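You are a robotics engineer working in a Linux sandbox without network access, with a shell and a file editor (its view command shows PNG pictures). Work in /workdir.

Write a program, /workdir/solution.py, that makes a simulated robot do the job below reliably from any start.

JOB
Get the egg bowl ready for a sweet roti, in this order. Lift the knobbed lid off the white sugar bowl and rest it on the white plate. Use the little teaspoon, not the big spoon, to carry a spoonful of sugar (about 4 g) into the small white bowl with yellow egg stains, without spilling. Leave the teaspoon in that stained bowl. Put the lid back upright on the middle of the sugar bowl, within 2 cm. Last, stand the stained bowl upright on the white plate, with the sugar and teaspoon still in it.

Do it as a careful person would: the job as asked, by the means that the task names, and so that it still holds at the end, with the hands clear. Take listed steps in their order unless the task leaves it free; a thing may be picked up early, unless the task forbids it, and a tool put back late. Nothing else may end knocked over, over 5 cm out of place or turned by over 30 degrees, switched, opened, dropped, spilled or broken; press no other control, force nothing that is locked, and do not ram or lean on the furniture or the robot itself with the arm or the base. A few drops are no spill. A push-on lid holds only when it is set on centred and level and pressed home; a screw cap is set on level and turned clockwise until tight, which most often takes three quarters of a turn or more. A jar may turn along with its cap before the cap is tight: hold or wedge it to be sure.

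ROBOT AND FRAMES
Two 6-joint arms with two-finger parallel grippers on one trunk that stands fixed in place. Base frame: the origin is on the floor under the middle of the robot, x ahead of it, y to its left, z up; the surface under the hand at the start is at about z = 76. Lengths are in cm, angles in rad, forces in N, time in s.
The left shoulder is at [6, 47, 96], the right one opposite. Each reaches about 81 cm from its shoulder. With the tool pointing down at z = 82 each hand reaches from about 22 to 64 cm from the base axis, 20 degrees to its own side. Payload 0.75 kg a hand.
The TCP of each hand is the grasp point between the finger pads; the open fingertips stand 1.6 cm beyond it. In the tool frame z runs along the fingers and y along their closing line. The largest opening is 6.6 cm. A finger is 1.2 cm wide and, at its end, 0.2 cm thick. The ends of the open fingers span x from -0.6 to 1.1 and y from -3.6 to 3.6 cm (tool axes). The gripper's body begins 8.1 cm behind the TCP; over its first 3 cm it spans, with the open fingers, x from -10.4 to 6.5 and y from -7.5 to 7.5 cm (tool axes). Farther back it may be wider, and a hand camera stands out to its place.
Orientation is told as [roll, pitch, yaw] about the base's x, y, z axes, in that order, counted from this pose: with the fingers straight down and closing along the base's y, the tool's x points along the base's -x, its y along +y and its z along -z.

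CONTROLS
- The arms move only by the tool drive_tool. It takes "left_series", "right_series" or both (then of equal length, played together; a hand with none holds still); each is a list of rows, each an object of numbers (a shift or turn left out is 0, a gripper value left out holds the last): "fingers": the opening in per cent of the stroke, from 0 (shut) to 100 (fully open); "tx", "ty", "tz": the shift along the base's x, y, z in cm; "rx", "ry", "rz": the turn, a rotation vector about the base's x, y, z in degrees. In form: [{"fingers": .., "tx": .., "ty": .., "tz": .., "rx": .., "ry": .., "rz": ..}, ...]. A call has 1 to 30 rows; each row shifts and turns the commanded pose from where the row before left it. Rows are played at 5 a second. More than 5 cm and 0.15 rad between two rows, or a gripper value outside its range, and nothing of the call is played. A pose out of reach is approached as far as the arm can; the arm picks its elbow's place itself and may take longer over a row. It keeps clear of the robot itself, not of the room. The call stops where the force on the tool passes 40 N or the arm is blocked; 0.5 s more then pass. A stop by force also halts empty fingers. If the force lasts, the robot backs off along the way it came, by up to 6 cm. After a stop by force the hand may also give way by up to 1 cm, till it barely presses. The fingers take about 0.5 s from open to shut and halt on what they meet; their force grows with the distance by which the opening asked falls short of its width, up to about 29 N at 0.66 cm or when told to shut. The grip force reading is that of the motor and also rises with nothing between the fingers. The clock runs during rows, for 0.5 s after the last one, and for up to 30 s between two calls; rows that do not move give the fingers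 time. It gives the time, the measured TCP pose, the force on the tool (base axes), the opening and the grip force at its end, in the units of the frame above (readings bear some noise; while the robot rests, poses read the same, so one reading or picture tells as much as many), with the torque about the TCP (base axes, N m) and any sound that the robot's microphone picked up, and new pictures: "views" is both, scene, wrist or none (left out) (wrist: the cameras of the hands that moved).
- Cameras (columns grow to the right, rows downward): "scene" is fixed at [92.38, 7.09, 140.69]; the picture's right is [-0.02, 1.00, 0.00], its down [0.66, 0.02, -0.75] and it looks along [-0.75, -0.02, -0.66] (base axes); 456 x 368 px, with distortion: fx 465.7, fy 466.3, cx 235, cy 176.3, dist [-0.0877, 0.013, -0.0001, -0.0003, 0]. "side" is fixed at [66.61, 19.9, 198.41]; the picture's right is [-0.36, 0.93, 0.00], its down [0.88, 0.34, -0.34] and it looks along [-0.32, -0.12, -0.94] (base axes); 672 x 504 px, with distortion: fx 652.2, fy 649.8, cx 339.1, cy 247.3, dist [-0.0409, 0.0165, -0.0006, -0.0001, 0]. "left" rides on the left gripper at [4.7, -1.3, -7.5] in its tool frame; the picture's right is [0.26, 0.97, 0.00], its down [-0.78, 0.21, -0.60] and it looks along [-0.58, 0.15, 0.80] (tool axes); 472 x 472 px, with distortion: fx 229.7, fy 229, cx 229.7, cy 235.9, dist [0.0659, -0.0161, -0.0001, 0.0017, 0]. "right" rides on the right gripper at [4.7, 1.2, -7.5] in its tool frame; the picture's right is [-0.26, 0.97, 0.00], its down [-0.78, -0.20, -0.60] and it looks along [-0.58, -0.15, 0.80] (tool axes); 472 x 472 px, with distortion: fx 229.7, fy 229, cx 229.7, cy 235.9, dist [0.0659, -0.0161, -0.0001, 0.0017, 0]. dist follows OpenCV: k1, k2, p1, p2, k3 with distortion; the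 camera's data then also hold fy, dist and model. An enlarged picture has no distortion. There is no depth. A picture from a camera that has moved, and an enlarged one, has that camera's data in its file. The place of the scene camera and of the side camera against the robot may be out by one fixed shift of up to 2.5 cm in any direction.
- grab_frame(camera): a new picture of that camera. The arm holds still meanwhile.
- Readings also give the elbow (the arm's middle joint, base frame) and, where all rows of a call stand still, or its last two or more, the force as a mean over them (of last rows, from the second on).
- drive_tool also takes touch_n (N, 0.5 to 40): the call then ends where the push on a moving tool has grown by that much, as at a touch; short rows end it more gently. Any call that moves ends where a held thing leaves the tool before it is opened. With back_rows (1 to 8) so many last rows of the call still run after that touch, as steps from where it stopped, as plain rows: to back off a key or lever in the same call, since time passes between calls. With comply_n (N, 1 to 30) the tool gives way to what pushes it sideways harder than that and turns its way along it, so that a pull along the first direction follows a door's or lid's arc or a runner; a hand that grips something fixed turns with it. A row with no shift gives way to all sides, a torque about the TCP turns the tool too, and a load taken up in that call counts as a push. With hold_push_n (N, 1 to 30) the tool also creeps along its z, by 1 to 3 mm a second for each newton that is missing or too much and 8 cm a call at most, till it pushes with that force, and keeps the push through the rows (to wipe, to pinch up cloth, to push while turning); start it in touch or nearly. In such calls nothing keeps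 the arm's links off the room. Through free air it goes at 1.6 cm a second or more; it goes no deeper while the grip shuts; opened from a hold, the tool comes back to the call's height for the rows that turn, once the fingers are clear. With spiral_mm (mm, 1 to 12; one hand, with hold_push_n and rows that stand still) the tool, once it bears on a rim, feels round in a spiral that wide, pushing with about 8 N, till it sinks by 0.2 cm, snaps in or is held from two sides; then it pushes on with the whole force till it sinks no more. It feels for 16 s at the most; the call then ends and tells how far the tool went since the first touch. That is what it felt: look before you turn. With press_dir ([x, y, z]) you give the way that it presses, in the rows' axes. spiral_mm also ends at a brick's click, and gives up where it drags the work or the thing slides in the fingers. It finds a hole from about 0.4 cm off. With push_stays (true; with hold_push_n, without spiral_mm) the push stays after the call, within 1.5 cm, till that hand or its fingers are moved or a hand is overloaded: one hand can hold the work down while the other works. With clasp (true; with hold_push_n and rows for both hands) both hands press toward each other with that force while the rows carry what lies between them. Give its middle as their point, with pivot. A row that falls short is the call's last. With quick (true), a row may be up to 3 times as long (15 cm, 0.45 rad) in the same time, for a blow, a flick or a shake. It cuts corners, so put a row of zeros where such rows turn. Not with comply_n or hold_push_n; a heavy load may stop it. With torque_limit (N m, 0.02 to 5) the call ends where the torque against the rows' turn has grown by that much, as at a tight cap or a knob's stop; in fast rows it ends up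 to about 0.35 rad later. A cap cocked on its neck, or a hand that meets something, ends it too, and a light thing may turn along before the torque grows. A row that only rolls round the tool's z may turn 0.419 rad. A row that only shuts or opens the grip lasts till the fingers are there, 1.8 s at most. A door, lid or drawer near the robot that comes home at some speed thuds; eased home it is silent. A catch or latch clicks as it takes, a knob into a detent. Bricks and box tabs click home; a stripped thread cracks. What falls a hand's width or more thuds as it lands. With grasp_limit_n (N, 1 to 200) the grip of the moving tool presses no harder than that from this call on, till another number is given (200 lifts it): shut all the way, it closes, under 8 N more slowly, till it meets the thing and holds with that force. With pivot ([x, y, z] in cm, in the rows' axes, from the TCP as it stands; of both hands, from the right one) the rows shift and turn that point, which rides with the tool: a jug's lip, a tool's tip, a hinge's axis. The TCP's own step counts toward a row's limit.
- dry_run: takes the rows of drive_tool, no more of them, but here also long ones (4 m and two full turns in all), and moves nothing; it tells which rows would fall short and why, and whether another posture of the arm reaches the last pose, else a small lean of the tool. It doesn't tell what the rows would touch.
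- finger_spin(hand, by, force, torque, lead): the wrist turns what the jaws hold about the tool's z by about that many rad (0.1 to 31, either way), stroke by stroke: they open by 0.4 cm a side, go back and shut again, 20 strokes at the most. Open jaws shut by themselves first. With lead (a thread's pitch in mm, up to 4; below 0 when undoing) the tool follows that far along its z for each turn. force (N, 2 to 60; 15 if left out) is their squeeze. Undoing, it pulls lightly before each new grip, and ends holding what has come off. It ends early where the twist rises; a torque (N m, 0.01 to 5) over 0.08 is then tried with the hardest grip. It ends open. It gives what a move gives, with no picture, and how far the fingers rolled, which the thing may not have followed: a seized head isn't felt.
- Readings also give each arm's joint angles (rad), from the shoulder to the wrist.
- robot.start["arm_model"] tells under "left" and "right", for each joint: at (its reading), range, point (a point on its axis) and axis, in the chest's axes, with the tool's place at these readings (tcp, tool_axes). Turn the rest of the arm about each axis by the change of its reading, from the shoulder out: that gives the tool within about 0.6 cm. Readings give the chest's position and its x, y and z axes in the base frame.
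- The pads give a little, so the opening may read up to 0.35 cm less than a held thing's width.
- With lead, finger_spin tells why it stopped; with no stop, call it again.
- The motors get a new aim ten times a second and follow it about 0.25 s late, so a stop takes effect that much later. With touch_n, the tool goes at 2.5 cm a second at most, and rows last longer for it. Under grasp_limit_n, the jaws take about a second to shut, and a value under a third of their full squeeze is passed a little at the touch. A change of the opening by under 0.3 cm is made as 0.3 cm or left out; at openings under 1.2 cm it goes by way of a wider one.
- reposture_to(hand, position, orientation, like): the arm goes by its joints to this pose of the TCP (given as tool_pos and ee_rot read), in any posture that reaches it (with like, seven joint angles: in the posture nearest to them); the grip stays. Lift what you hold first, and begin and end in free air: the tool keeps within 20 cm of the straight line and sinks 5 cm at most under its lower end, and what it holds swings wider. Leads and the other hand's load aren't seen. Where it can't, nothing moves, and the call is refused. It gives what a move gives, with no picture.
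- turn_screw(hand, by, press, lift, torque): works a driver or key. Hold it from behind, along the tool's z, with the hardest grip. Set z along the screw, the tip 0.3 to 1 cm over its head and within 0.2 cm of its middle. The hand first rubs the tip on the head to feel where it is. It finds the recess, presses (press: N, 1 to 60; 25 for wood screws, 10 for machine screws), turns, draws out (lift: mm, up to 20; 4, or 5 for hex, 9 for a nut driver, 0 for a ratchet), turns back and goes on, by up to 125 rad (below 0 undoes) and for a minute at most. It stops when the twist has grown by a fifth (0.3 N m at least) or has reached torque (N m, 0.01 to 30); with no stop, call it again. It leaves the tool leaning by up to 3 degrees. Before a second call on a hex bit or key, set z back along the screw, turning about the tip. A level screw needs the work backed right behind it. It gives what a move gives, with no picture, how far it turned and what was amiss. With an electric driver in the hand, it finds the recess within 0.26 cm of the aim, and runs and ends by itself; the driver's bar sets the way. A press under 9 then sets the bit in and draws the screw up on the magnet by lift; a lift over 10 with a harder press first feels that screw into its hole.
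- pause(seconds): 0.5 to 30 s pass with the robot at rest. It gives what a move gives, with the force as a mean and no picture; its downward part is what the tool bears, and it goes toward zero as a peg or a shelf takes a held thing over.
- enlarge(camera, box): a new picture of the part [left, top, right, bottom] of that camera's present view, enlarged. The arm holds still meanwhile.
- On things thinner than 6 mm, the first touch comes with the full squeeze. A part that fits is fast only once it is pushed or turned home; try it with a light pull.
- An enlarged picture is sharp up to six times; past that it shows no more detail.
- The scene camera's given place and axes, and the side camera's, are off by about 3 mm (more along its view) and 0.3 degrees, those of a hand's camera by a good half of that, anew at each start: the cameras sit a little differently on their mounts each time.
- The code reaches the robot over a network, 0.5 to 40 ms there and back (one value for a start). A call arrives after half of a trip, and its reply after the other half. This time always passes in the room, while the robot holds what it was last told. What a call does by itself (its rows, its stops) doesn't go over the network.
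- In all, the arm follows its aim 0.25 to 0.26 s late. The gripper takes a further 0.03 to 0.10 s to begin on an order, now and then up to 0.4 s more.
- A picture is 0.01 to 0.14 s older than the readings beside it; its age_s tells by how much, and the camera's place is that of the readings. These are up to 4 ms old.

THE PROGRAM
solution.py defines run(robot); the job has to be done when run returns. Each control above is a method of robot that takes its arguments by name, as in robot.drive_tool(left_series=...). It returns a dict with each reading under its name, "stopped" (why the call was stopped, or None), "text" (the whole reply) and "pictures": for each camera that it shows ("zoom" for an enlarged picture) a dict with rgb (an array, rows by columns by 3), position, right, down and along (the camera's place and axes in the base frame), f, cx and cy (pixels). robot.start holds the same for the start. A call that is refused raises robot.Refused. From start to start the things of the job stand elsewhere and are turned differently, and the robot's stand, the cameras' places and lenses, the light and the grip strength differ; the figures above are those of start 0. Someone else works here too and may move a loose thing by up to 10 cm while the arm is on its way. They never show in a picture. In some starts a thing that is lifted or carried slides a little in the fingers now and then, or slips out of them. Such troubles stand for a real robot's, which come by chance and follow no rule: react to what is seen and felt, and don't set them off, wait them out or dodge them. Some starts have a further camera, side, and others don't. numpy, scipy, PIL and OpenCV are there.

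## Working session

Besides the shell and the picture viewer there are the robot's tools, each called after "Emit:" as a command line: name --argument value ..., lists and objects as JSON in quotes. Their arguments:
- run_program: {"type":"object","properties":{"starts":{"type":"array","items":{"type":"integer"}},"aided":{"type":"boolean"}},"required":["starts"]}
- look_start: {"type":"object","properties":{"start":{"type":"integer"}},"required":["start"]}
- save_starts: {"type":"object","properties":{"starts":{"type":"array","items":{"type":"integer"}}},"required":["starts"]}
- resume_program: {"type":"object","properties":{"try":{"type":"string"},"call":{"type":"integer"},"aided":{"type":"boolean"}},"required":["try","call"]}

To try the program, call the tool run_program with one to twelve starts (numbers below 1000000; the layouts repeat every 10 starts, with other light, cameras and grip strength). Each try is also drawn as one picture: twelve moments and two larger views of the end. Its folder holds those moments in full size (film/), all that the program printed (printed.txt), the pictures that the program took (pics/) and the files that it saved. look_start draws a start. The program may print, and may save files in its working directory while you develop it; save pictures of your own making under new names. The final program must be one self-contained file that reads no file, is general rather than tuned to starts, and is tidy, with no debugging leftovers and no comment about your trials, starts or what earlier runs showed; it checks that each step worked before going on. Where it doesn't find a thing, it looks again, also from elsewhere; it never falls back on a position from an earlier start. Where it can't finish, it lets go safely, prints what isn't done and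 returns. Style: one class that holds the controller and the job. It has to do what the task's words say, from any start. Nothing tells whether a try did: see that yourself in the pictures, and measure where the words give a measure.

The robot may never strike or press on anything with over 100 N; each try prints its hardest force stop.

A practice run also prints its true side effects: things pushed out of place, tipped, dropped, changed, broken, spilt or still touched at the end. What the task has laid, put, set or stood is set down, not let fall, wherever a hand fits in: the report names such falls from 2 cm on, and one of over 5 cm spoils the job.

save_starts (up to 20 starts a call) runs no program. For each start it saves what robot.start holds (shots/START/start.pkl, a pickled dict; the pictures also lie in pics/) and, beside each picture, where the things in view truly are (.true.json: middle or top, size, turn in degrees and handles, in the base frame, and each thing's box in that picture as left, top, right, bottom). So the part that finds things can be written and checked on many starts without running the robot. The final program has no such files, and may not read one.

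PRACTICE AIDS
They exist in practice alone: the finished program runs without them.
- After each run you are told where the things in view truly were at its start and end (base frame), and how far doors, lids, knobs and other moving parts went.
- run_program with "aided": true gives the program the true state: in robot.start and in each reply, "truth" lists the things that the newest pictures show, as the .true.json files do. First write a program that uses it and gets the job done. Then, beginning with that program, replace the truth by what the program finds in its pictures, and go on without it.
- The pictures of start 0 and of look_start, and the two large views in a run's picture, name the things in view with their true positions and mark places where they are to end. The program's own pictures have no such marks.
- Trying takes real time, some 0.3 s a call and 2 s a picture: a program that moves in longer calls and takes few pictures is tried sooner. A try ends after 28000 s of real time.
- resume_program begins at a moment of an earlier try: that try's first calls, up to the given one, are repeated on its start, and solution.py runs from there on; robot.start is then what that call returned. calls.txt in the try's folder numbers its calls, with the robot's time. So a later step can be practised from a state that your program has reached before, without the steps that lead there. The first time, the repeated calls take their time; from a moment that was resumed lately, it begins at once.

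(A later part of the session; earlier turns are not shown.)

```bash
cd /workdir && sed -n 860,1320p core.py
```

```text
        The view notes those that it should show as `plain`, and those of them that are not there as `missing`.
        """
        names, view.plain, view.missing = list(self.things), set(), set()
        while names:
            fit = self.patient_fit(view, names)
            if fit is None:
                break
            view.plain |= {name for name in names if fit.points[name] > 30}
            astray = [name for name in names if fit.points[name] > 10 and fit.match[name] < .28]
            if not astray:
                seen = {name for name in names if fit.points[name] > 15 and fit.match[name] > SURE[name]}
                if seen:
                    self.accept(fit)
                    self.just_seen |= seen & view.plain
                    for name in set(names) - self.just_seen:
                        if fit.points[name] > 15:
                            self.unsettle(name)
                if view.camera in HANDS and any(self.things[name].holder not in HANDS for name in seen):
                    self.arms[view.camera].sighted = True
                return seen
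            view.missing |= view.plain.intersection(astray)
            names = [name for name in names if name not in astray]
        return set()

    def hideouts(self, name, anywhere):
        """Where a thing may be: (its pose there, round which point, how far off, how unsure, on what)."""
        flat, askew = [.4, .4, .01, 0, 0, 0], [.4, .4, .3, .08, .08, 0]
        if name == "spoon":
            flat, askew = 2 * LYING + [0, .1, 0, 0, 0, 0], 2 * LEANING
        base = shift(z=-FOOT[name])
        if anywhere:
            return [(base, WORK_MIDDLE, 40, flat, None)]
        last = upright(self.frame(name))
        base = turn(z=bearing(last[:, 0])) @ base
        places = [(base, np.r_[last[:2, 3], TABLE], 16, flat, None)]
        if name in ("lid", "bowl"):
            places.append((shift(z=SEAT["plate"]) @ base, self.where("plate"), 2, flat, "plate"))
            places.append((shift(z=1.3) @ base, self.where("plate"), 6, askew, "plate"))
        if name == "lid":
            places.append((np.eye(4), self.where("pot"), 1, askew, "pot"))
        if name == "spoon":
            places += [(spoon_pose((0, 0, 0), 0, *LEANS[vessel]), self.where(vessel), 1, askew, vessel) for vessel in LEANS
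                       if np.linalg.norm((self.where(name, (3, 0, 0)) - self.where(vessel))[:2]) < 6]
        return places

    @contextmanager
    def supposing(self, state=None):
        """Work with a state, and leave the estimate as it was."""
        before = self.things, self.mean, self.cov
        self.things, self.cov = dict(self.things), self.cov.copy()
        self.mean = (self.mean if state is None else state).copy()
        try:
            yield
        finally:
            self.things, self.mean, self.cov = before

    def try_out(self, view, name, pose, spread, holder=None):
        """Suppose a thing to be near a pose. Returns the share of its outline that then lies on edges, and its pose."""
        with self.supposing():
            self.put(name, pose, spread, holder)
            fit = self.fit(view, [part for part in self.riders(name) if part == name or part in self.shapes])
            if fit is None or fit.sight[name] < .4 or fit.points[name] < (75 if name == "spoon" else 30):
                return None
            self.mean = fit.state
            if name != "spoon" and self.colouring(view, name) < .6:
                return None
            match = sum(fit.match[part] * fit.points[part] for part in fit.match) / sum(fit.points.values())
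            return SimpleNamespace(match=match, merit=match * fit.sight[name] ** .3, state=fit.state,
                                   pose=self.frame(name), spread=spread, holder=holder)

    def spoon_merit(self, view, size, point):
        """How well a spoon of this size, on the table near a point, agrees with a picture's steel and edges."""
        tries = [(score, self.try_out(view, "spoon", place, 2 * LYING))
                 for score, place in self.scan(view, "spoon", size, np.r_[point[:2], TABLE], 3)[:2]]
        return max((score + (tried.match if tried else 0) for score, tried in tries), default=0)

    def shows_whole(self, view, pose):
        """Whether a picture is sharp and wide enough to tell the size of a spoon at this pose."""
        ends = apply(pose, [(-9, 0, 0), (9, 0, 1)])
        return (view.focal[0] > 5 * np.linalg.norm((self.eye(view) - pose)[:3, 3])
                and sample(view.clear, self.pixels(view, ends)).min() > .99 and self.unscreened(view, ends).all())

    def is_taken(self, name, pose):
        """Whether a round thing at this place on the table would stand inside another."""
        return any(np.linalg.norm((self.frame(other) - pose)[:2, 3]) < .75 * (RADIUS[name] + RADIUS[other])
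                   for other in RADIUS.keys() & self.things.keys() - {name} if self.things[other].holder is None)

    def candidates(self, view, name, anywhere):
        """Places at which a picture shows a thing. A spoon on the table must be clearly one, and the little one."""
        for base, middle, reach, spread, holder in self.hideouts(name, anywhere):
            for score, place in self.scan(view, name, base, middle, reach)[:2 if holder else 4]:
                tried = self.try_out(view, name, place, spread, holder)
                if tried is None or tried.match < FOUND[name]:
                    continue
                if holder:
                    yield tried
                elif name != "spoon":
                    if not self.is_taken(name, tried.pose) and (tried.merit > FOUND[name] + .1 or not anywhere):
                        yield tried
                elif score > .55 and score + tried.match > 1.15 and self.shows_whole(view, tried.pose):
                    margin = score + tried.match - self.spoon_merit(view, BIG_SPOON, place[:3, 3])
                    tried.merit = .4 * (score + tried.match + margin)
                    if margin > 0:
                        yield tried

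    def find(self, view, name, anywhere=False):
        """Search a picture for a thing and take up its new place. Returns whether it was found."""
        with self.supposing():
            self.expect_riders(name)
            best = max(self.candidates(view, name, anywhere), key=lambda tried: tried.merit, default=None)
        if best:
            self.expect_riders(name)
            with self.supposing(best.state):
                local = inverse(self.frame(best.holder)) @ best.pose
            spread = np.maximum(best.spread, [.5, .5, 0, 0, 0, 0] if best.holder else [4, 4, 0, 0, 0, 0])
            self.put(name, self.frame(best.holder) @ local, spread, best.holder)
            best.state[SLOTS[name]] = 0
            self.accept(self.refine(view, [name], best.state, self.root()))
        return best is not None

    def expect_riders(self, name):
        """Allow for what rests on a thing having shifted; at first the lid is on the pot."""
        for rider in self.riders(name)[1:]:
            self.unsettle(rider, far=True)
        if name == "pot" and "lid" not in self.things:
            self.put("lid", np.eye(4), [.08, .08, .02, .005, .005, 0])
            self.things["lid"].holder = "pot"

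    def lookout(self, hand, point, distance=30):
        """Joint angles from which a hand's camera looks at a point, as steeply as the arm's reach allows."""
        ray = np.array([4.7, 0, -7.5]) + distance * np.array([-.26, 0, .965])
        for tilt in np.radians([0, 10, 20, 30, 40, 50]):
            joints = self.solve(hand, self.aim(hand, ray, point, tilt))
            if self.room(hand, joints) > .3:
                return joints
        return None

    def close_ups(self, point, radius=15, besides=None):
        for whole in self.fixed:
            view = whole.camera != besides and self.close_up(whole, point, radius)
            if view:
                yield view

    def views_of(self, points, besides=None):
        """Pictures of places from wherever they can be had: the fixed cameras, then the free hands."""
        for point in points:
            yield from self.close_ups(point, 17, besides)
        for point in points if len(points) > 1 else points[0] + np.array([(0, 0, 0), (-3, 10, 0), (-3, -10, 0)]):
            for hand in sorted(HANDS, key=lambda hand: np.linalg.norm(point - self.arms[hand].shoulder)):
                joints = self.lookout(hand, point)
                if hand not in (*self.grips, besides) and joints is not None and self.make_way(hand, joints):
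                    self.travel(hand, joints)
                    yield self.picture(hand)

    def confirm(self, name, views):
        """Go through pictures until one shows a thing, in its place or elsewhere. Returns whether one did."""
        return any(name in self.observe(view) or name in view.plain - self.held() and self.discover(view, name)
                   for view in views)

    def shows_teaspoon(self, view):
        """Whether a picture shows a spoon where the teaspoon is believed to be, and not rather the big one."""
        if "spoon" not in self.observe(view):
            return False
        point = self.where("spoon")
        return self.things["spoon"].holder is not None or self.shows_whole(view, self.frame("spoon")) and (
            self.spoon_merit(view, np.eye(4), point) > self.spoon_merit(view, BIG_SPOON, point))

    def discover(self, view, name, anywhere=False):
        """Find a thing in a picture. The teaspoon counts only if another camera then shows it there too."""
        before = dict(self.things), self.mean.copy(), self.cov.copy()
        if not self.find(view, name, anywhere):
            return False
        if name != "spoon" or any(map(self.shows_teaspoon, islice(self.views_of([self.foot(name)], view.camera), 4))):
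            return True
        self.things, self.mean, self.cov = before
        return False

    def search(self, name):
        """Look for a thing all over the work area."""
        wide = [] if name == "spoon" else self.close_ups(WORK_MIDDLE, 36)
        for view in chain(wide, self.views_of(WORK_TILES)):
            self.observe(view)
            if self.discover(view, name, anywhere=True):
                return
        raise Setback("the %s was not found" % LABELS[name])

    def locate(self, name):
        """Make sure where a thing is, and note that there is table under it."""
        if name not in self.things or not self.confirm(name, self.views_of([self.foot(name)])):
            self.search(name)
        if self.things[name].holder is None:
            feet = [(-6.2, 0, 0), (4.2, 0, 0)] if name == "spoon" else [
                apply(turn(z=angle), (.8 * PROFILES[name][1][0], 0, 0)) for angle in np.arange(8) * np.pi / 4]
            self.table_points += list(self.where(name, feet)[:, :2])

    def review(self, view, *needed):
        """Take in a picture, and look closer at what it misses. Returns the things that are not where they were."""
        carried = {part for name in self.held() for part in self.riders(name)}
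        before = {name: self.foot(name) for name in self.things if name not in carried}
        seen, gone = self.observe(view), []
        for name in [name for name in before if name in view.missing or name in needed and name not in seen]:
            lacking = name in view.missing and name in needed
            if not self.confirm(name, chain(self.close_ups(before[name], 17), [view])) and lacking:
                gone.append(name)
        shifts = np.array([self.foot(name) - foot for name, foot in before.items()])
        apart = np.linalg.norm(shifts - np.median(shifts, axis=0), axis=1)
        return gone + [name for name, distance in zip(before, apart)
                       if distance > 1.2 and (name in needed or self.things[name].holder is None)]

    def watch(self, hand, *needed):
        """Look with a hand's camera; nothing may have been moved since the way was planned."""
        for name in self.review(self.picture(hand), *needed):
            raise Setback("the %s is not where it was" % LABELS[name])

    def sight_in(self, hand):
        """Let a hand's camera see known things from well above, which tells where the hand truly is."""
        names = sorted(self.things, key=lambda name: np.linalg.norm(self.where(name) - self.arms[hand].shoulder))
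        for name, distance in product(names, (30, 25)):
            joints = self.lookout(hand, self.foot(name), distance)
            if not self.arms[hand].sighted and joints is not None and self.make_way(hand, joints):
                self.travel(hand, joints)
                self.observe(self.picture(hand))
        if not self.arms[hand].sighted:
            raise Setback("the %s hand's camera shows nothing known" % hand)

    # ------------------------------------------------------------------ planning

    def held(self):
        return {grip.name for grip in self.grips.values()}

    def cloud(self, without=()):
        """Points on the things and on the robot's own deck."""
        return np.vstack([DECK_EDGE, *(apply(self.frame(name), self.surfaces[name])
                                       for name in self.things if name not in without)])

    def clearance(self, hand, keys, opening, touching=()):
        """The least gap round the gripper along joint angles; its fingers may come near the things it is touching."""
        others, everything = self.cloud({*touching, *self.held()}), self.cloud(self.held())
        boxes = [(corners(box), everything) for box in BODY_BOXES]
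        boxes += [(corners(box), others) for box in finger_boxes(opening)]
        least = 5.0
        for joints in keys:
            pose = self.forward(hand, joints)
            for (low, high), points in boxes:
                local = apply(inverse(pose), points)
                least = min(least, np.maximum(low - local, local - high).max(1).min())
                if high[2] < -2 or not touching:
                    least = min(least, apply(pose, list(product(*zip(low, high))))[:, 2].min() - TABLE)
        return least

    def load_gap(self, name, poses):
        """The least gap between a thing at these poses and the other things."""
        tree = cKDTree(self.cloud(self.riders(name)))
        return min(tree.query(apply(pose, self.surfaces[name][::2]), distance_upper_bound=3)[0].min() for pose in poses)

    def ease(self, hand, keys, opening, touching):
        """How comfortable joint angles are, by reach and by clearance; below zero if they will not do."""
        if keys is None or min(self.room(hand, joints) for joints in keys) < .02:
            return -1.0
        gap = self.clearance(hand, keys, opening, touching)
        return -1.0 if gap < .3 else min(.45, *(self.room(hand, joints) for joints in keys)) + .15 * min(gap, 1.5)

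    def lid_grasp(self, hand, tilt):
        return self.aim(hand, (.27, 0, .55), self.where("lid", (0, 0, 8.8)), tilt)

    def rim_grasp(self, hand, tilt, spin, swing):
        heading = self.heading(hand, self.where("bowl")) + swing
        wall = self.where("bowl") + apply(turn(z=heading), (-5.42, 0, 4.55))
        return tool_pose(wall, heading, tilt, spin) @ shift(-.27, 0, -1.0)

    def handle_grasp(self, along, tilt, spin=0.0, lean=0.0):
        """The fingers on the edges of the spoon's handle, rolled partly with it, as deep as the table lets them go."""
        spoon = self.frame("spoon")
        roll = np.arctan2(spoon[2, 1], spoon[2, 2])
        pose = (turn(x=roll) @ shift(along, 0, np.interp(along, SPOON[:, 0], SPOON[:, 2])) @ turn(x=lean - .5 * roll)
                @ tool_pose((0, 0, 0), 0, tilt, spin) @ shift(-.27, 0, -1.2))
        tips = [(x, side * (OPENING["spoon"] / 2 + .2), 1.55) for x in (.8, -.23) for side in (-1, 1)]
        return spoon @ turn(x=-roll) @ pose @ shift(z=apply(pose, tips)[:, 2].min() / -pose[2, 2])

    def approach(self, grasp):
        """Poses on the way to a grasp."""
        return [shift(z=8) @ grasp @ shift(z=-3), grasp @ shift(z=-4), grasp @ shift(z=-1.5), grasp]

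    def level(self, hand, held, spin, point, target, pitch=0.0):
        """The outward pose that brings a point of a held thing to a target, the thing level or pitched by so much."""
        up = turn(z=-spin)[:3, :3] @ held[:3, :3] @ [-np.sin(pitch), 0, np.cos(pitch)]
        twist = up[0] * up[1] / (up[0] ** 2 + .02)
        tilt = np.arctan2(-up[0] * np.hypot(1, twist), -up[2])
        return self.aim(hand, apply(held, point), target, tilt, spin + np.arctan(twist))

    def in_hand(self, hand):
        return inverse(self.tool(hand)) @ self.frame(self.grips[hand].name)

    def standing(self, hand, name, held, spin, foot):
        return self.level(hand, held, spin, (0, 0, FOOT[name]), foot)

    def carrying(self, hand, foot, _=0):
        """The hand's pose in which the lid or the bowl that it holds is upright with its foot at a point."""
        return self.standing(hand, self.grips[hand].name, self.in_hand(hand), self.grips[hand].spin, foot)

    def seat(self, support):
        """The point on which a thing is to stand: on another thing, or as given on the table."""
        return self.where(support, (0, 0, SEAT[support])) if isinstance(support, str) else support

    def plan_move(self, name, support):
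        """The easiest way for one hand to take the lid or the bowl and stand it on a support, if there is one."""
        if name == "lid":
            options = [(hand, partial(self.lid_grasp, hand, tilt), 0.0, .1 * tilt)
                       for hand, tilt in product(HANDS, np.radians(np.arange(22, 65, 6)))]
        else:
            options = [(hand, partial(self.rim_grasp, hand, tilt, spin, swing), spin,
                        1.5 * tilt + .2 * abs(swing) + .03 * (spin * MIRROR[hand][0] > 0))
                       for hand, tilt, spin, swing in product(HANDS, np.radians([18, 25, 32]), (np.pi / 2, -np.pi / 2),
                                                              (0, .6, -.6))]
        best = None
        for hand, grasp, spin, cost in options:
            held = inverse(grasp()) @ self.frame(name)
            down = self.joint_path(hand, [self.standing(hand, name, held, spin, self.seat(support))])
            pick = self.joint_path(hand, self.approach(grasp()))
            ease = self.ease(hand, down and pick and pick + down, OPENING[name], (name, *self.supports(name, support)))
            if ease > 0 and (best is None or ease - cost > best[0]):
                best = ease - cost, hand, grasp, spin
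        return best and best[1:]

    def supports(self, name, support):
        return [other for other in (self.things[name].holder, support) if isinstance(other, str)]

    def inland(self, point):
        """How far a point lies inside the part of the table on which things were seen to stand."""
        return cv2.pointPolygonTest(cv2.convexHull(np.array(self.table_points, np.float32)), point[:2], True)

    def free_spots(self, name, radius):
        """Points of the table that are well clear of the other things."""
        tree = cKDTree(self.cloud(self.riders(name))[:, :2])
        spots = (np.array([x, y, TABLE]) for x, y in product(np.arange(24, 62, 1.5), np.arange(-36, 40, 1.5)))
        return [spot for spot in spots if self.inland(spot) > -.5 and tree.query(spot[:2])[0] > radius]

    def plan_shift(self, name, *points):
        """A free spot of the table, as near as may be to all these points, and a way to bring a thing there."""
        spots = sorted(self.free_spots(name, {"lid": 5, "bowl": 7}[name]),
                       key=lambda spot: np.linalg.norm(spot - points, axis=1).max())
        for spot in spots[:12]:
            plan = self.plan_move(name, spot)
            if plan:
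                return plan, spot
        raise Setback("the %s is out of reach" % LABELS[name])

    # ------------------------------------------------------------------ handling

    def raised(self, hand, joints, height):
        """The same posture with the shoulder lifted until the TCP is about this high."""
        point = self.forward(hand, joints)[:3, 3]
        angle = max(height - point[2], 0) / np.linalg.norm((point - self.arms[hand].shoulder)[:2])
        limits = (self.arms[hand].limits + [.03, -.03]).T + self.offsets(hand)
        return np.clip(joints + angle * np.array([0, -1, 0, 0, np.cos(joints[3]), 0]), *limits)

    def travel(self, hand, goal):
        """Go to joint angles over the top of everything."""
        start = self.joints(hand)
        far = np.linalg.norm((self.forward(hand, goal) - self.tool(hand))[:2, 3]) > 5
        need = min(2.5, self.clearance(hand, [start, goal], 6.6) - .2)
        for height in TABLE + np.array([0, 14, 18, 23, 29])[int(far):]:
            keys = between([start, self.raised(hand, start, height), self.raised(hand, goal, height), goal], .08)
            poses = hand in self.grips and [self.forward(hand, joints) @ self.in_hand(hand) for joints in keys]
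            if self.clearance(hand, keys, 6.6) > need and (not poses or self.load_gap(self.grips[hand].name, poses) > 1.5):
                break
        self.go(hand, keys[1:], 4.0)

    def travel_to(self, hand, pose):
        keys = self.joint_path(hand, [pose])
        if keys is None:
            raise Setback("the %s arm does not reach" % hand)
        self.travel(hand, keys[0])

    def slide(self, hand, pose, speed=1.5, within=2.0, free=True):
        """Go straight to a pose near by."""
        start = self.tool(hand)
        count = int(max(np.linalg.norm((pose - start)[:3, 3]) / 1.5, np.linalg.norm(rotation_between(start, pose)) / .1))
        poses = [blend(start, pose, part) for part in np.linspace(0, 1, count + 2)[1:]]
        self.go(hand, self.keys(hand, poses), speed, within, free)

    def park(self, hand):
        """Draw a hand back to its shoulder, and farther out if its arm would hide the work from a fixed camera."""
        near, far = (self.solve(hand, self.outward(hand, np.array([x, -y * MIRROR[hand][0], 102]), 0))
                     for x, y in ((25, 38), (20, 63)))
        shown = [sum(self.unscreened(view, WORK_GRID, self.screens(hand, joints)).mean() for view in self.fixed)
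                 for joints in (near, far)]
        goal = far if shown[1] > shown[0] + .04 else near
        if np.abs(goal - self.joints(hand)).max() > .15:
            self.travel(hand, goal)

    def make_way(self, hand, joints=None):
        """Park the other hand if it is free. Returns whether this hand can then go to these joint angles."""
        other = HANDS[hand == "left"]
        if other not in self.grips:
            self.park(other)
        return joints is None or np.linalg.norm((self.forward(hand, joints) - self.tool(other))[:3, 3]) > 22

    def pick(self, hand, name, grasp, spin=0.0):
        """Close in on a thing, looking at each stage, and take it."""
        self.make_way(hand)
        self.sight_in(hand)
        keys = self.joint_path(hand, self.approach(grasp()))
        if keys is None:
            raise Setback("the %s is out of reach" % LABELS[name])
        self.travel(hand, keys[0])
        self.watch(hand, name)
        self.grip(hand, OPENING[name])
        for stage, within in ((1, .35), (2, .18)):
            self.slide(hand, self.approach(grasp())[stage], 2.0, within)
            self.watch(hand, name)
        if name == "spoon" and self.things[name].holder is None:
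            self.touch_down(hand, grasp())
        else:
            self.slide(hand, grasp(), .8, .18)
        tool, pose = self.tool(hand), self.frame(name)
        width = self.grip(hand, 0, 5, SQUEEZE[name])
        if not WIDTHS[name][0] < width < WIDTHS[name][1]:
            self.let_go(hand, OPENING[name])
            raise Setback("the fingers missed the %s" % LABELS[name])
        aside = (inverse(tool) @ grasp())[1, 3]
        self.put(name, self.tool(hand) @ shift(y=-aside) @ inverse(tool) @ pose, np.zeros(6), hand)
        self.loosen(name, [.15, .1, .15, .08 if name == "bowl" else .04, .04, .02], self.tool(hand))
        self.loosen(name, [0, 0, 0, .1 * (name == "spoon"), 0, 0])
        self.grips[hand] = SimpleNamespace(name=name, spin=spin, width=width, for_scooping=False)

    def touch_down(self, hand, pose):
        """Feel for the table with the fingertips near a pose, and end so that they would just clear it when shut."""
        self.slide(hand, shift(z=1) @ pose, 1.0)
        felt = []
        for height in np.arange(.55, -1, -.22):
            self.slide(hand, shift(z=height) @ pose, .5, free=False)
            felt.append((self.now[hand + "_wrist_force"][2], self.tool(hand)[2, 3] - pose[2, 3] - height))
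            push, lag = np.subtract(felt[-1], np.min(felt, axis=0))
            if push / 5 + lag / .15 > 3.2:
                break
        height += felt[-1][1] + .08 - OPENING["spoon"] / 2 * abs(pose[2, 1])
        self.slide(hand, shift(z=height) @ pose, .5, free=False)

    def holds(self, hand):
        return self.now[hand + "_gripper_width"] > .4 * self.grips[hand].width

    def check_grip(self, hand):
        if not self.holds(hand):
            raise Setback("the %s slipped out" % LABELS[self.grips[hand].name])

    def let_go(self, hand, opening):
        """Open the fingers, draw them back, and open them fully well above."""
        self.grip(hand, opening)
        self.slide(hand, self.tool(hand) @ shift(z=-3.5), free=False)
        self.go(hand, [self.raised(hand, self.joints(hand), self.tool(hand)[2, 3] + 7)])
        self.grip(hand, 6.6, 1)

    def release(self, hand, pose, spread, holder):
        """Let go of a thing that then lies at about this pose."""
        grip = self.grips.pop(hand)
        self.put(grip.name, pose, spread, holder)
        self.let_go(hand, grip.width + 1.3)

    def route(self, hand, name, pose_at, goal, near):
```

```bash
cd /workdir && sed -n 1320,1790p core.py
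```

```text
    def route(self, hand, name, pose_at, goal, near):
        """Joint angles that carry a thing, as low as is safe, to a little over a goal; None if there is no way.

        pose_at gives the hand's pose from the place of the thing's foot and the part of the way that is gone.
        """
        start, parts = self.foot(name), np.linspace(0, 1, 16)
        held = inverse(self.forward(hand, near)) @ self.frame(name)
        for rise in (1.5, 2.5, 4, 6, 8, 11):
            top = max(start[2], goal[2]) + rise
            across = np.linspace([*start[:2], top], [*goal[:2], top], len(parts))
            up = [pose_at(point, 0) for point in between([start, across[0]], 1.5)[1:]]
            over = [pose_at(point, part) for point, part in zip(across, parts)]
            down = [pose_at(point, 1) for point in between([across[-1], goal + [0, 0, HOVER[name]]], 1.5)]
            if self.load_gap(name, [pose @ held for pose in over]) > 1.2:
                keys = self.joint_path(hand, up + over + down, near)
                if keys and self.clearance(hand, keys[len(up):-len(down)], 1, self.riders(name)) > 1:
                    return keys
        return None

    def convey(self, hand, pose_at, goal):
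        name = self.grips[hand].name
        keys = self.route(hand, name, pose_at, goal, self.joints(hand))
        if keys is None:
            raise Setback("there is no clear way for the %s" % LABELS[name])
        self.go(hand, keys, 2.0)
        self.check_grip(hand)

    def bring(self, hand, foot, speed, within=2.0, free=True):
        self.go(hand, self.keys(hand, [self.carrying(hand, foot)]), speed, within, free)

    def set_down(self, hand, support):
        """Carry the held lid or bowl to a support, lower it until it stands, and let go.

        A lid that comes to rest on the pot's rim is lifted and tried a little to each side.
        """
        name, holder = self.grips[hand].name, support if isinstance(support, str) else None
        self.convey(hand, partial(self.carrying, hand), self.seat(support))
        self.bring(hand, self.seat(support) + [0, 0, 2.5], 1.2, .3)
        self.watch(hand, *filter(None, [holder]))
        for x, y in ((0, 0), (0, 0), (-.25, 0), (.25, 0), (0, -.25), (0, .25)):
            self.bring(hand, self.seat(support) + [x, y, 1.2], 1.2, .3)
            self.watch(hand, *filter(None, [holder]))
            for view in self.close_ups(self.seat(support), 12):
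                self.observe(view)
            self.check_grip(hand)
            self.bring(hand, self.seat(support) + [x, y, .9], .8, .15)
            self.bring(hand, self.seat(support) + [x, y, -.25], .5, free=False)
            perched = holder == "pot" and self.foot(name)[2] - self.seat(support)[2] > .4
            if not perched:
                break
        pose = upright(self.frame(name))
        pose[2, 3] = self.seat(support)[2] - FOOT[name] + .3 * perched
        self.release(hand, pose, [.3, .3, .2, .06, .06, 0] if holder == "pot" else [.4, .4, .05, .01, .01, 0], holder)

    def keys(self, hand, poses):
        keys = self.joint_path(hand, poses, self.joints(hand))
        if keys is None:
            raise Setback("the %s arm does not reach" % hand)
        return keys

    def stands_on(self, name, support, slack=1):
        off = np.linalg.norm((self.foot(name) - self.seat(support)) * [1, 1, 2])
        return off < slack * {"pot": .7, "plate": 2.2}[support] and self.frame(name)[2, 2] > np.cos(slack * .12)

    def move(self, name, support):
        """Stand the lid or the bowl on a support, by way of the table where no one hand reaches both."""
        for _ in range(4):
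            hand, goal = self.things[name].holder, support
            self.locate(support)
            if hand not in HANDS:
                self.locate(name)
                if self.stands_on(name, support):
                    return
                plan = self.plan_move(name, support)
                if plan is None:
                    plan, goal = self.plan_shift(name, *(arm.shoulder for arm in self.arms.values()))
                hand = plan[0]
                self.pick(hand, name, *plan[1:])
            self.set_down(hand, goal)
            self.observe(self.picture(hand))
        raise Setback("the %s does not stand right" % LABELS[name])

    # ------------------------------------------------------------------ the spoon

    def scoop_poses(self, held, path):
        pot = self.where("pot")
        out = turn(z=self.heading("right", pot))
        return [self.level("right", held, 0, SPOON_TIP, pot + apply(out, (ahead, 0, height)), np.radians(pitch))
                for ahead, height, pitch in path]

    def scoop_path(self, held):
        """The steepest way into the sugar that the arm reaches, and how much flatter than the best it is."""
        for flatter in (0, .25, .5, .75, 1):
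            path = SCOOP_STEEP + flatter * (SCOOP_FLAT - SCOOP_STEEP)
            keys = self.joint_path("right", self.scoop_poses(held, [SCOOP_HOVER, *path]))
            if keys and min(self.room("right", joints) for joints in keys) > .1:
                return path, flatter
        return None, 2

    def plan_scoop_grasp(self):
        """The easiest grasp that holds the spoon for scooping as it lies, if there is one, and its ease."""
        best = None, -np.inf
        for tilt in np.radians([42, 48]):
            grasp = partial(self.handle_grasp, -2.8, tilt)
            keys = self.joint_path("right", self.approach(grasp()))
            ease = self.ease("right", keys, OPENING["spoon"], self.riders(self.things["spoon"].holder or "spoon"))
            if ease > .2:
                ease -= tilt + self.scoop_path(inverse(grasp()) @ self.frame("spoon"))[1]
                best = max(best, (grasp, ease), key=lambda option: option[1])
        return best

    def staging_places(self):
        """Poses on the table, the nearest first, in which the spoon would lie ready for scooping; each with its merit."""
        start = self.where("spoon")
        for spot, swing in sorted(product(self.free_spots("spoon", 1.5), (.25, .6, .9, -.25, -.6, -.9, 1.2)),
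                                  key=lambda place: np.linalg.norm(place[0] - start) + 4 * abs(place[1])):
            pose = shift(*spot) @ turn(z=self.heading("right", spot) + swing)
            inland = min(map(self.inland, apply(pose, [(-4, 0, 0), (4.5, 0, 0)])))
            gap = self.load_gap("spoon", [pose]) if inland > -.5 else 0
            if gap > 1.4:
                with self.supposing():
                    self.put("spoon", pose, LYING)
                    grasp, ease = self.plan_scoop_grasp()
                if grasp:
                    yield pose, ease + .04 * min(inland, 2.5) + .05 * min(gap, 3) - .1 * abs(swing)

    def swinging(self, held, swing):
        """The hand's poses along a route on which the spoon, held so and kept level, turns by an angle."""
        first = bearing(self.frame("spoon")[:, 0])
        return lambda point, part: shift(*point) @ turn(z=first + part * swing) @ inverse(held)

    def plan_turn(self, goal):
        """The easiest way for a hand to take the spoon and lay it at a goal, if there is one."""
        start = self.frame("spoon")
        angle = wrap(bearing(goal[:, 0]) - bearing(start[:, 0]))
        for along, lean in ((-.6, 0), (-2.8, 0), (-.6, .2), (-.6, -.2), (-.6, .4), (-.6, -.4), (-5, 0)):
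            options = []
            for hand, tilt, spin, swing in product(HANDS, (0, .3, -.3, .55, -.55), (0, np.pi),
                                                   (angle, angle - 2 * np.pi * np.sign(angle))):
                grasp = partial(self.handle_grasp, along, tilt, spin, lean)
                pose_at = self.swinging(inverse(grasp()) @ start, swing)
                keys = self.joint_path(hand, self.approach(grasp()))
                laid = self.joint_path(hand, [pose_at(goal[:3, 3], 1)])
                ease = self.ease(hand, keys and laid and keys + laid, OPENING["spoon"], ["spoon"])
                if ease > .12:
                    options.append((ease - .2 * abs(tilt) - .02 * abs(swing), hand, grasp, spin, swing, pose_at, keys))
            for _, hand, grasp, spin, swing, pose_at, keys in sorted(options, key=lambda option: -option[0]):
                keys = self.route(hand, "spoon", pose_at, goal[:3, 3], keys[-1])
                if keys and min(self.room(hand, joints) for joints in keys) > .08:
                    return hand, grasp, spin, swing
        return None

    def plan_staging(self):
        """A place where the spoon would lie well and to which a hand can bring it, and how."""
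        for goal, _ in sorted(islice(self.staging_places(), 40), key=lambda place: -place[1])[::7]:
            plan = self.plan_turn(goal)
            if plan:
                return (goal, *plan)
        raise Setback("there is no room to turn the teaspoon round")

    def turn_spoon(self):
        """Take the spoon by its middle and lay it down so that it points away from the right shoulder."""
        goal, hand, grasp, spin, swing = self.plan_staging()
        self.pick(hand, "spoon", grasp, spin)
        self.convey(hand, self.swinging(self.in_hand(hand), swing), goal[:3, 3])
        self.observe(self.picture(hand))
        self.lay_flat(hand, goal[:3, 3])

    def lay_flat(self, hand, spot):
        """Lower the held spoon to a spot of the table under it, and let go."""
        pose_at = self.swinging(self.in_hand(hand), 0)
        self.slide(hand, pose_at(spot + [0, 0, .8], 0), 1.0, .2)
        self.slide(hand, pose_at(spot - [0, 0, .1], 0), .5, free=False)
        pose = upright(self.frame("spoon"))
        pose[2, 3] = TABLE
        self.release(hand, pose, 2 * LYING, None)

    def take_spoon(self):
        for _ in range(3):
            self.locate("spoon")
            grasp = self.plan_scoop_grasp()[0]
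            if grasp:
                self.pick("right", "spoon", grasp)
                self.grips["right"].for_scooping = True
                self.slide("right", shift(z=4) @ self.tool("right"))
                self.check_grip("right")
                return
            self.turn_spoon()
        raise Setback("the teaspoon does not lie well")

    def follow_scoop(self, path, speed, within=2.0, free=True):
        poses = self.scoop_poses(self.in_hand("right"), between(np.array(path) / [1, 1, 8], .5) * [1, 1, 8])
        self.go("right", self.keys("right", poses), speed, within, free)
        self.check_grip("right")

    def look_at_spoon(self, vessel):
        """Make sure of the held spoon and of a vessel under it."""
        before = self.foot(vessel)
        self.observe(self.picture("right"))
        views = list(self.close_ups(self.where("spoon", (4, 0, -2))))
        seen = [self.observe(view) for view in views]
        if not any("spoon" in names for names in seen) and not self.confirm(
                "spoon", chain(views, self.views_of([self.where("spoon", (4, 0, 0))]))):
            raise Setback("the teaspoon is not seen in the fingers")
        if not any(vessel in names for names in seen):
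            self.locate(vessel)
        if np.linalg.norm(self.foot(vessel) - before) > 1:
            raise Setback("the %s is not where it was" % LABELS[vessel])

    def graininess(self):
        """How speckled all the front of the spoon's hollow looks, for its brightness, to each camera that sees it."""
        along, across = np.meshgrid(np.arange(-1.6, 1.6, .04), np.arange(-1.4, 1.4, .04))
        points = self.where("spoon", np.dstack([5.45 + along, across, np.ones_like(along)]))
        front, values = np.hypot(along, across / .8) < .9, []
        for view in self.close_ups(points.mean((0, 1)), 6):
            if self.unscreened(view, points[front]).all():
                grey = cv2.GaussianBlur(sample(view.image.mean(2), self.pixels(view, points)), (0, 0), .8)
                speckle = np.sqrt(np.abs(cv2.cornerMinEigenVal(grey, 5)))
                values.append(np.percentile(speckle[front], 10) / (np.median(grey[front]) + 30))
        return values

    def check_load(self):
        """Scoop again, twice at most, if the spoon looks bare."""
        values = self.graininess()
        self.sugar_seen = max(values, default=0) > .022
        if values and not self.sugar_seen and self.bare_looks < 2:
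            self.bare_looks += 1
            self.sugar = "pot"
            raise Setback("there is no sugar on the teaspoon")

    def scoop(self):
        self.locate("pot")
        self.travel_to("right", self.scoop_poses(self.in_hand("right"), [(0, 14, 20)])[0])
        self.watch("right", "pot")
        self.follow_scoop([SCOOP_HOVER], 2.0, .3)
        self.look_at_spoon("pot")
        path = self.scoop_path(self.in_hand("right"))[0]
        if path is None or abs(self.in_hand("right")[1, 2]) > .25:
            self.grips["right"].for_scooping = False
            raise Setback("the teaspoon sits askew in the fingers")
        self.follow_scoop([SCOOP_HOVER, *path[:2]], 1.5, .2)
        self.follow_scoop([*path[1:], *SCOOP_OUT], 1.2, free=False)
        self.sugar = "spoon"
        self.look_at_spoon("pot")
        self.check_load()

    def tipped(self, pitch, roll, back, height):
        """The outward pose that holds the spoon so pitched and rolled, in degrees, over the egg bowl's middle.

        What lies over the middle, at that height, is the point so far back from the spoon's tip.
        """
        held = self.in_hand("right")
        up = held[:3, :3] @ (turn(y=np.radians(pitch)) @ turn(x=np.radians(roll)))[2, :3]
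        return self.aim("right", apply(held, SPOON_TIP - [back, 0, 0]), self.where("bowl") + [0, 0, height],
                        np.arccos(-up[2]), np.arctan2(-up[1], -up[0]))

    def laying(self, roll):
        return [self.tipped(44, roll, 1, height) for height in (3, 2)]

    def plan_pour(self):
        """Joint angles that tip the spoon out over the bowl's middle, and the roll at which to lay it in the bowl."""
        best = None
        for side, lead, roll in product((-1, 1), (2, 1.3, .8), (30, 45, 60, 75)):
            tipping = [self.tipped(40 * part, 78 * side * part ** lead, 2.3, 4.5 + 4.5 * (1 - part) ** 1.6)
                       for part in np.linspace(.1, 1, 10)]
            laying = self.laying(side * roll)
            keys = self.joint_path("right", tipping + laying, self.joints("right"))
            ease = self.ease("right", keys and keys[2::3], 1, ["bowl"])
            if ease > 0:
                ease += .1 * self.room_left_by(laying[-1] @ self.in_hand("right")) - .002 * roll + .02 * lead
                if best is None or ease > best[0]:
                    best = ease, keys[:10], side * roll
        if best is None:
            raise Setback("the egg bowl is out of reach")
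        return best[1:]

    def room_left_by(self, pose):
        """How far the spoon's handle, so posed, would be from the left hand's ways to the pot and to the bowl."""
        shoulder, end = self.arms["left"].shoulder[:2], apply(pose, (-7, 0, 0))[:2]
        ways = np.vstack([self.where(name)[:2] + np.arange(first, 20)[:, None] * unit(shoulder - self.where(name)[:2])
                          for name, first in (("pot", 8), ("bowl", 4))])
        return min(np.linalg.norm(ways - end, axis=1).min(), 10) / 4

    def pour(self):
        """Carry the spoon level to the egg bowl, tip it out there, and lay it in."""
        self.locate("bowl")
        self.pouring_place, held = self.where("bowl"), self.in_hand("right")
        start = np.r_[self.where("spoon", SPOON_TIP)[:2], TABLE + 9]
        goal = self.pouring_place + apply(turn(z=self.heading("right", self.pouring_place)), (2.3, 0, 9))
        poses = [self.level("right", held, 0, SPOON_TIP, point, -.05) for point in between([start, goal], 1.5)]
        if self.sugar == "spoon":
            self.go("right", self.keys("right", poses), 1.3)
        else:
            self.travel_to("right", poses[-1])
        self.check_grip("right")
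        self.look_at_spoon("bowl")
        if self.sugar == "spoon":
            self.check_load()
        keys, roll = self.plan_pour()
        self.sugar = "bowl"
        self.go("right", keys, 1.8)
        self.check_grip("right")
        self.lay_spoon(roll)

    def lay_spoon(self, roll):
        self.look_at_spoon("bowl")
        above, down = self.keys("right", self.laying(roll))
        self.go("right", [above], 2, .2)
        self.go("right", [down], .6, free=False)
        heading = bearing(self.frame("spoon")[:, 0])
        self.release("right", spoon_pose(self.where("bowl"), heading, *LEANS["bowl"]), 2.5 * LEANING, "bowl")

    def add_sugar(self):
        """Bring a spoonful of sugar into the egg bowl and leave the spoon there."""
        for _ in range(3):
            if "right" not in self.grips:
                self.locate("spoon")
                if self.sugar != "pot" and self.things["spoon"].holder == "bowl":
                    return
                if self.sugar == "spoon":
                    self.sugar = "pot"
                self.take_spoon()
            if self.sugar == "pot":
                self.scoop()
            self.pour()
            self.observe(self.picture("right"))
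        raise Setback("the teaspoon does not stay in the egg bowl")

    # ------------------------------------------------------------------ the job

    def survey(self):
        for hand in HANDS:
            self.park(hand)
        for name in ("bowl", "plate", "pot", "spoon"):
            self.locate(name)

    def look_round(self):
        for view in islice(self.close_ups(WORK_MIDDLE, 30), 1):
            self.review(view)

    def put_aside(self, hand):
        """Set a held thing down on the nearest free spot of the table."""
        name = self.grips[hand].name
        here, facing = np.r_[self.foot(name)[:2], TABLE], turn(z=bearing(self.frame(name)[:, 0]))
        pose_at = self.swinging(self.in_hand(hand), 0) if name == "spoon" else partial(self.carrying, hand)
        for spot in sorted([here, *self.free_spots(name, 1)], key=lambda spot: np.linalg.norm(spot - here)):
            pose = shift(*spot) @ facing @ shift(z=-FOOT[name])
            if (self.inland(spot) > -.5 and self.load_gap(name, [pose, shift(z=3) @ pose]) > .7
                    and self.route(hand, name, pose_at, spot, self.joints(hand))):
                if name != "spoon":
                    return self.set_down(hand, spot)
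                self.convey(hand, pose_at, spot)
                return self.lay_flat(hand, spot)
        raise Setback("there is no room for the %s" % LABELS[name])

    def note_fall(self, name):
        """Suppose a thing that has slipped out to lie, more or less upright, on what was under it."""
        pose, holder = upright(self.frame(name)), None
        for support, radius in (("plate", 7.5), ("pot", 2.5)):
            if name != "spoon" and np.linalg.norm((self.foot(name) - self.where(support))[:2]) < radius:
                holder = support
        pose[2, 3] = TABLE + SEAT[holder] - FOOT[name]
        self.put(name, pose, [.8, .8, .3, .08, .08, .1] if holder else [.8, .8, .01, 0, 0, .1], holder)

    def regroup(self):
        """Take stock after a setback: note what has slipped out and look for it, and get the free hands clear."""
        self.now = self.robot.pause(seconds=1)
        lost = [self.grips.pop(hand).name for hand in list(self.grips) if not self.holds(hand)]
        for name in lost:
            self.note_fall(name)
        for hand in HANDS:
            if hand not in self.grips:
                if self.tool(hand)[2, 3] < TABLE + 13:
                    self.let_go(hand, max(self.now[hand + "_gripper_width"], 2))
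                self.grip(hand, 6.6, 1)
                self.park(hand)
            elif self.grips[hand].name == "spoon" and not self.grips[hand].for_scooping:
                self.put_aside(hand)
        for name in lost:
            self.locate(name)

    def attempt(self, step):
        """Do a step, taking stock and trying again after a setback. Returns what stood in its way, if anything."""
        trouble = None
        for _ in range(6):
            try:
                if trouble:
                    self.regroup()
                if self.things:
                    self.look_round()
                return step()
            except (Setback, self.robot.Refused) as setback:
                trouble = str(setback) or "a call was refused"
                print("Setback: %s." % trouble)
        return trouble

    def lower_and_open(self, hand):
        """Bring what a hand holds straight down until it touches, and let go."""
        drop = max(self.foot(self.grips[hand].name)[2] - TABLE, .5)
        self.arms[hand].command = None
        self.now = self.robot.drive_tool(touch_n=8, **{hand + "_series": [{"tz": -drop / 30}] * 30})
        self.let_go(hand, self.grips.pop(hand).width + 1.3)

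    def clear_hands(self):
        for hand in HANDS:
            for way in (self.put_aside, self.lower_and_open):
                with suppress(Setback, self.robot.Refused):
                    if hand in self.grips:
                        way(hand)
            with suppress(Setback, self.robot.Refused):
                self.park(hand)

    def take_back_bowl(self):
        """Stand the egg bowl on the table again, where the right hand reaches into it."""
        hand = self.things["bowl"].holder
        if hand in HANDS:
            self.set_down(hand, "plate")
        self.locate("bowl")
        (hand, *grasp), spot = self.plan_shift("bowl", self.pouring_place)
        self.pick(hand, "bowl", *grasp)
        self.set_down(hand, spot)

    def serve(self):
        """Stand the egg bowl on the plate. Should the teaspoon leave it on the way, put that back and try again."""
        for _ in range(3):
            if self.things["spoon"].holder != "bowl":
                if self.things["bowl"].holder:
                    self.take_back_bowl()
                self.add_sugar()
            self.move("bowl", "plate")
            self.locate("spoon")
            if self.things["spoon"].holder == "bowl":
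                return
        raise Setback("the teaspoon does not stay in the egg bowl")

    def check_result(self):
        if not self.grips:
            self.survey()
            self.locate("lid")
        if not self.stands_on("lid", "pot", slack=2):
            self.move("lid", "pot")
        self.serve()

    def run(self):
        steps = [("find the things", self.survey),
                 ("rest the lid on the plate", partial(self.move, "lid", "plate")),
                 ("carry a spoonful of sugar into the egg bowl and leave the teaspoon there", self.add_sugar),
                 ("put the lid back on the sugar bowl", partial(self.move, "lid", "pot")),
                 ("stand the egg bowl on the plate", self.serve),
                 ("make sure that everything is in its place", self.check_result)]
        for index, (_, step) in enumerate(steps):
            trouble = self.attempt(step)
            if trouble:
                print("Stopped because %s. Not done: %s." % (trouble, "; ".join(text for text, _ in steps[index:])))
                break
        else:
            print("Done." if self.sugar_seen else "Done, but no camera showed the sugar on the teaspoon.")
        self.clear_hands()


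def run(robot):
    SweetRoti(robot).run()
```

```bash
cd /workdir && cp core.py core_v9.py && cat ed.py && grep -n "strain" dev.py off.py mc.py | head; cat sol_dev.py; cat sumry.sh
```

```text
s=open('/workdir/core.py').read()
def rep(old,new,cnt=1):
    global s
    assert s.count(old)>=1,old
    assert cnt!=1 or s.count(old)==1,old
    s=s.replace(old,new)
def cut(a,b,new):
    global s
    assert s.count(a)==1,a
    i=s.index(a); j=s.index(b,i); s=s[:i]+new+s[j:]
def save(): open('/workdir/core.py','w').write(s)
dev.py:45:        s.log('obs',s.npic,view.camera,' '.join('%s%s %.2f/%d'%('' if n in r else '-',n,f.match[n],f.points[n]) for n in f.match if f.points[n]>0) if f else '','st %.1f n%d'%(f.strain,len(s.fits)) if f else '','|'+s.errs())
import sys; sys.path.insert(0,'/workdir')
from dev import *
import os
def run(robot):
    if os.path.exists('/workdir/NOSIDE'):
        robot.start['pictures'].pop('side',None)
    Dev(robot).run()
#!/bin/bash
# sumry.sh RUN : setbacks, late finds, grain values
for d in /workdir/runs/$1*; do echo "== $(basename $d) $(tail -1 $d/log.txt | cut -c1-7) $(grep -h GRAIN $d/log.txt | sed -E 's/.*GRAIN \w+ (\w)\w* (\[[^]]*\]).*/\1\2/; s/0\././g' | tr '\n' ' ')"; grep -h -E "SETBACK|FIND|PRINT Stop" $d/log.txt | awk '$1>16 || /SETBACK/' | sed -E 's/ +/ /g; s/([ -])0\./\1./g' | cut -c1-${W:-130} | head -${N:-6}; done
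```

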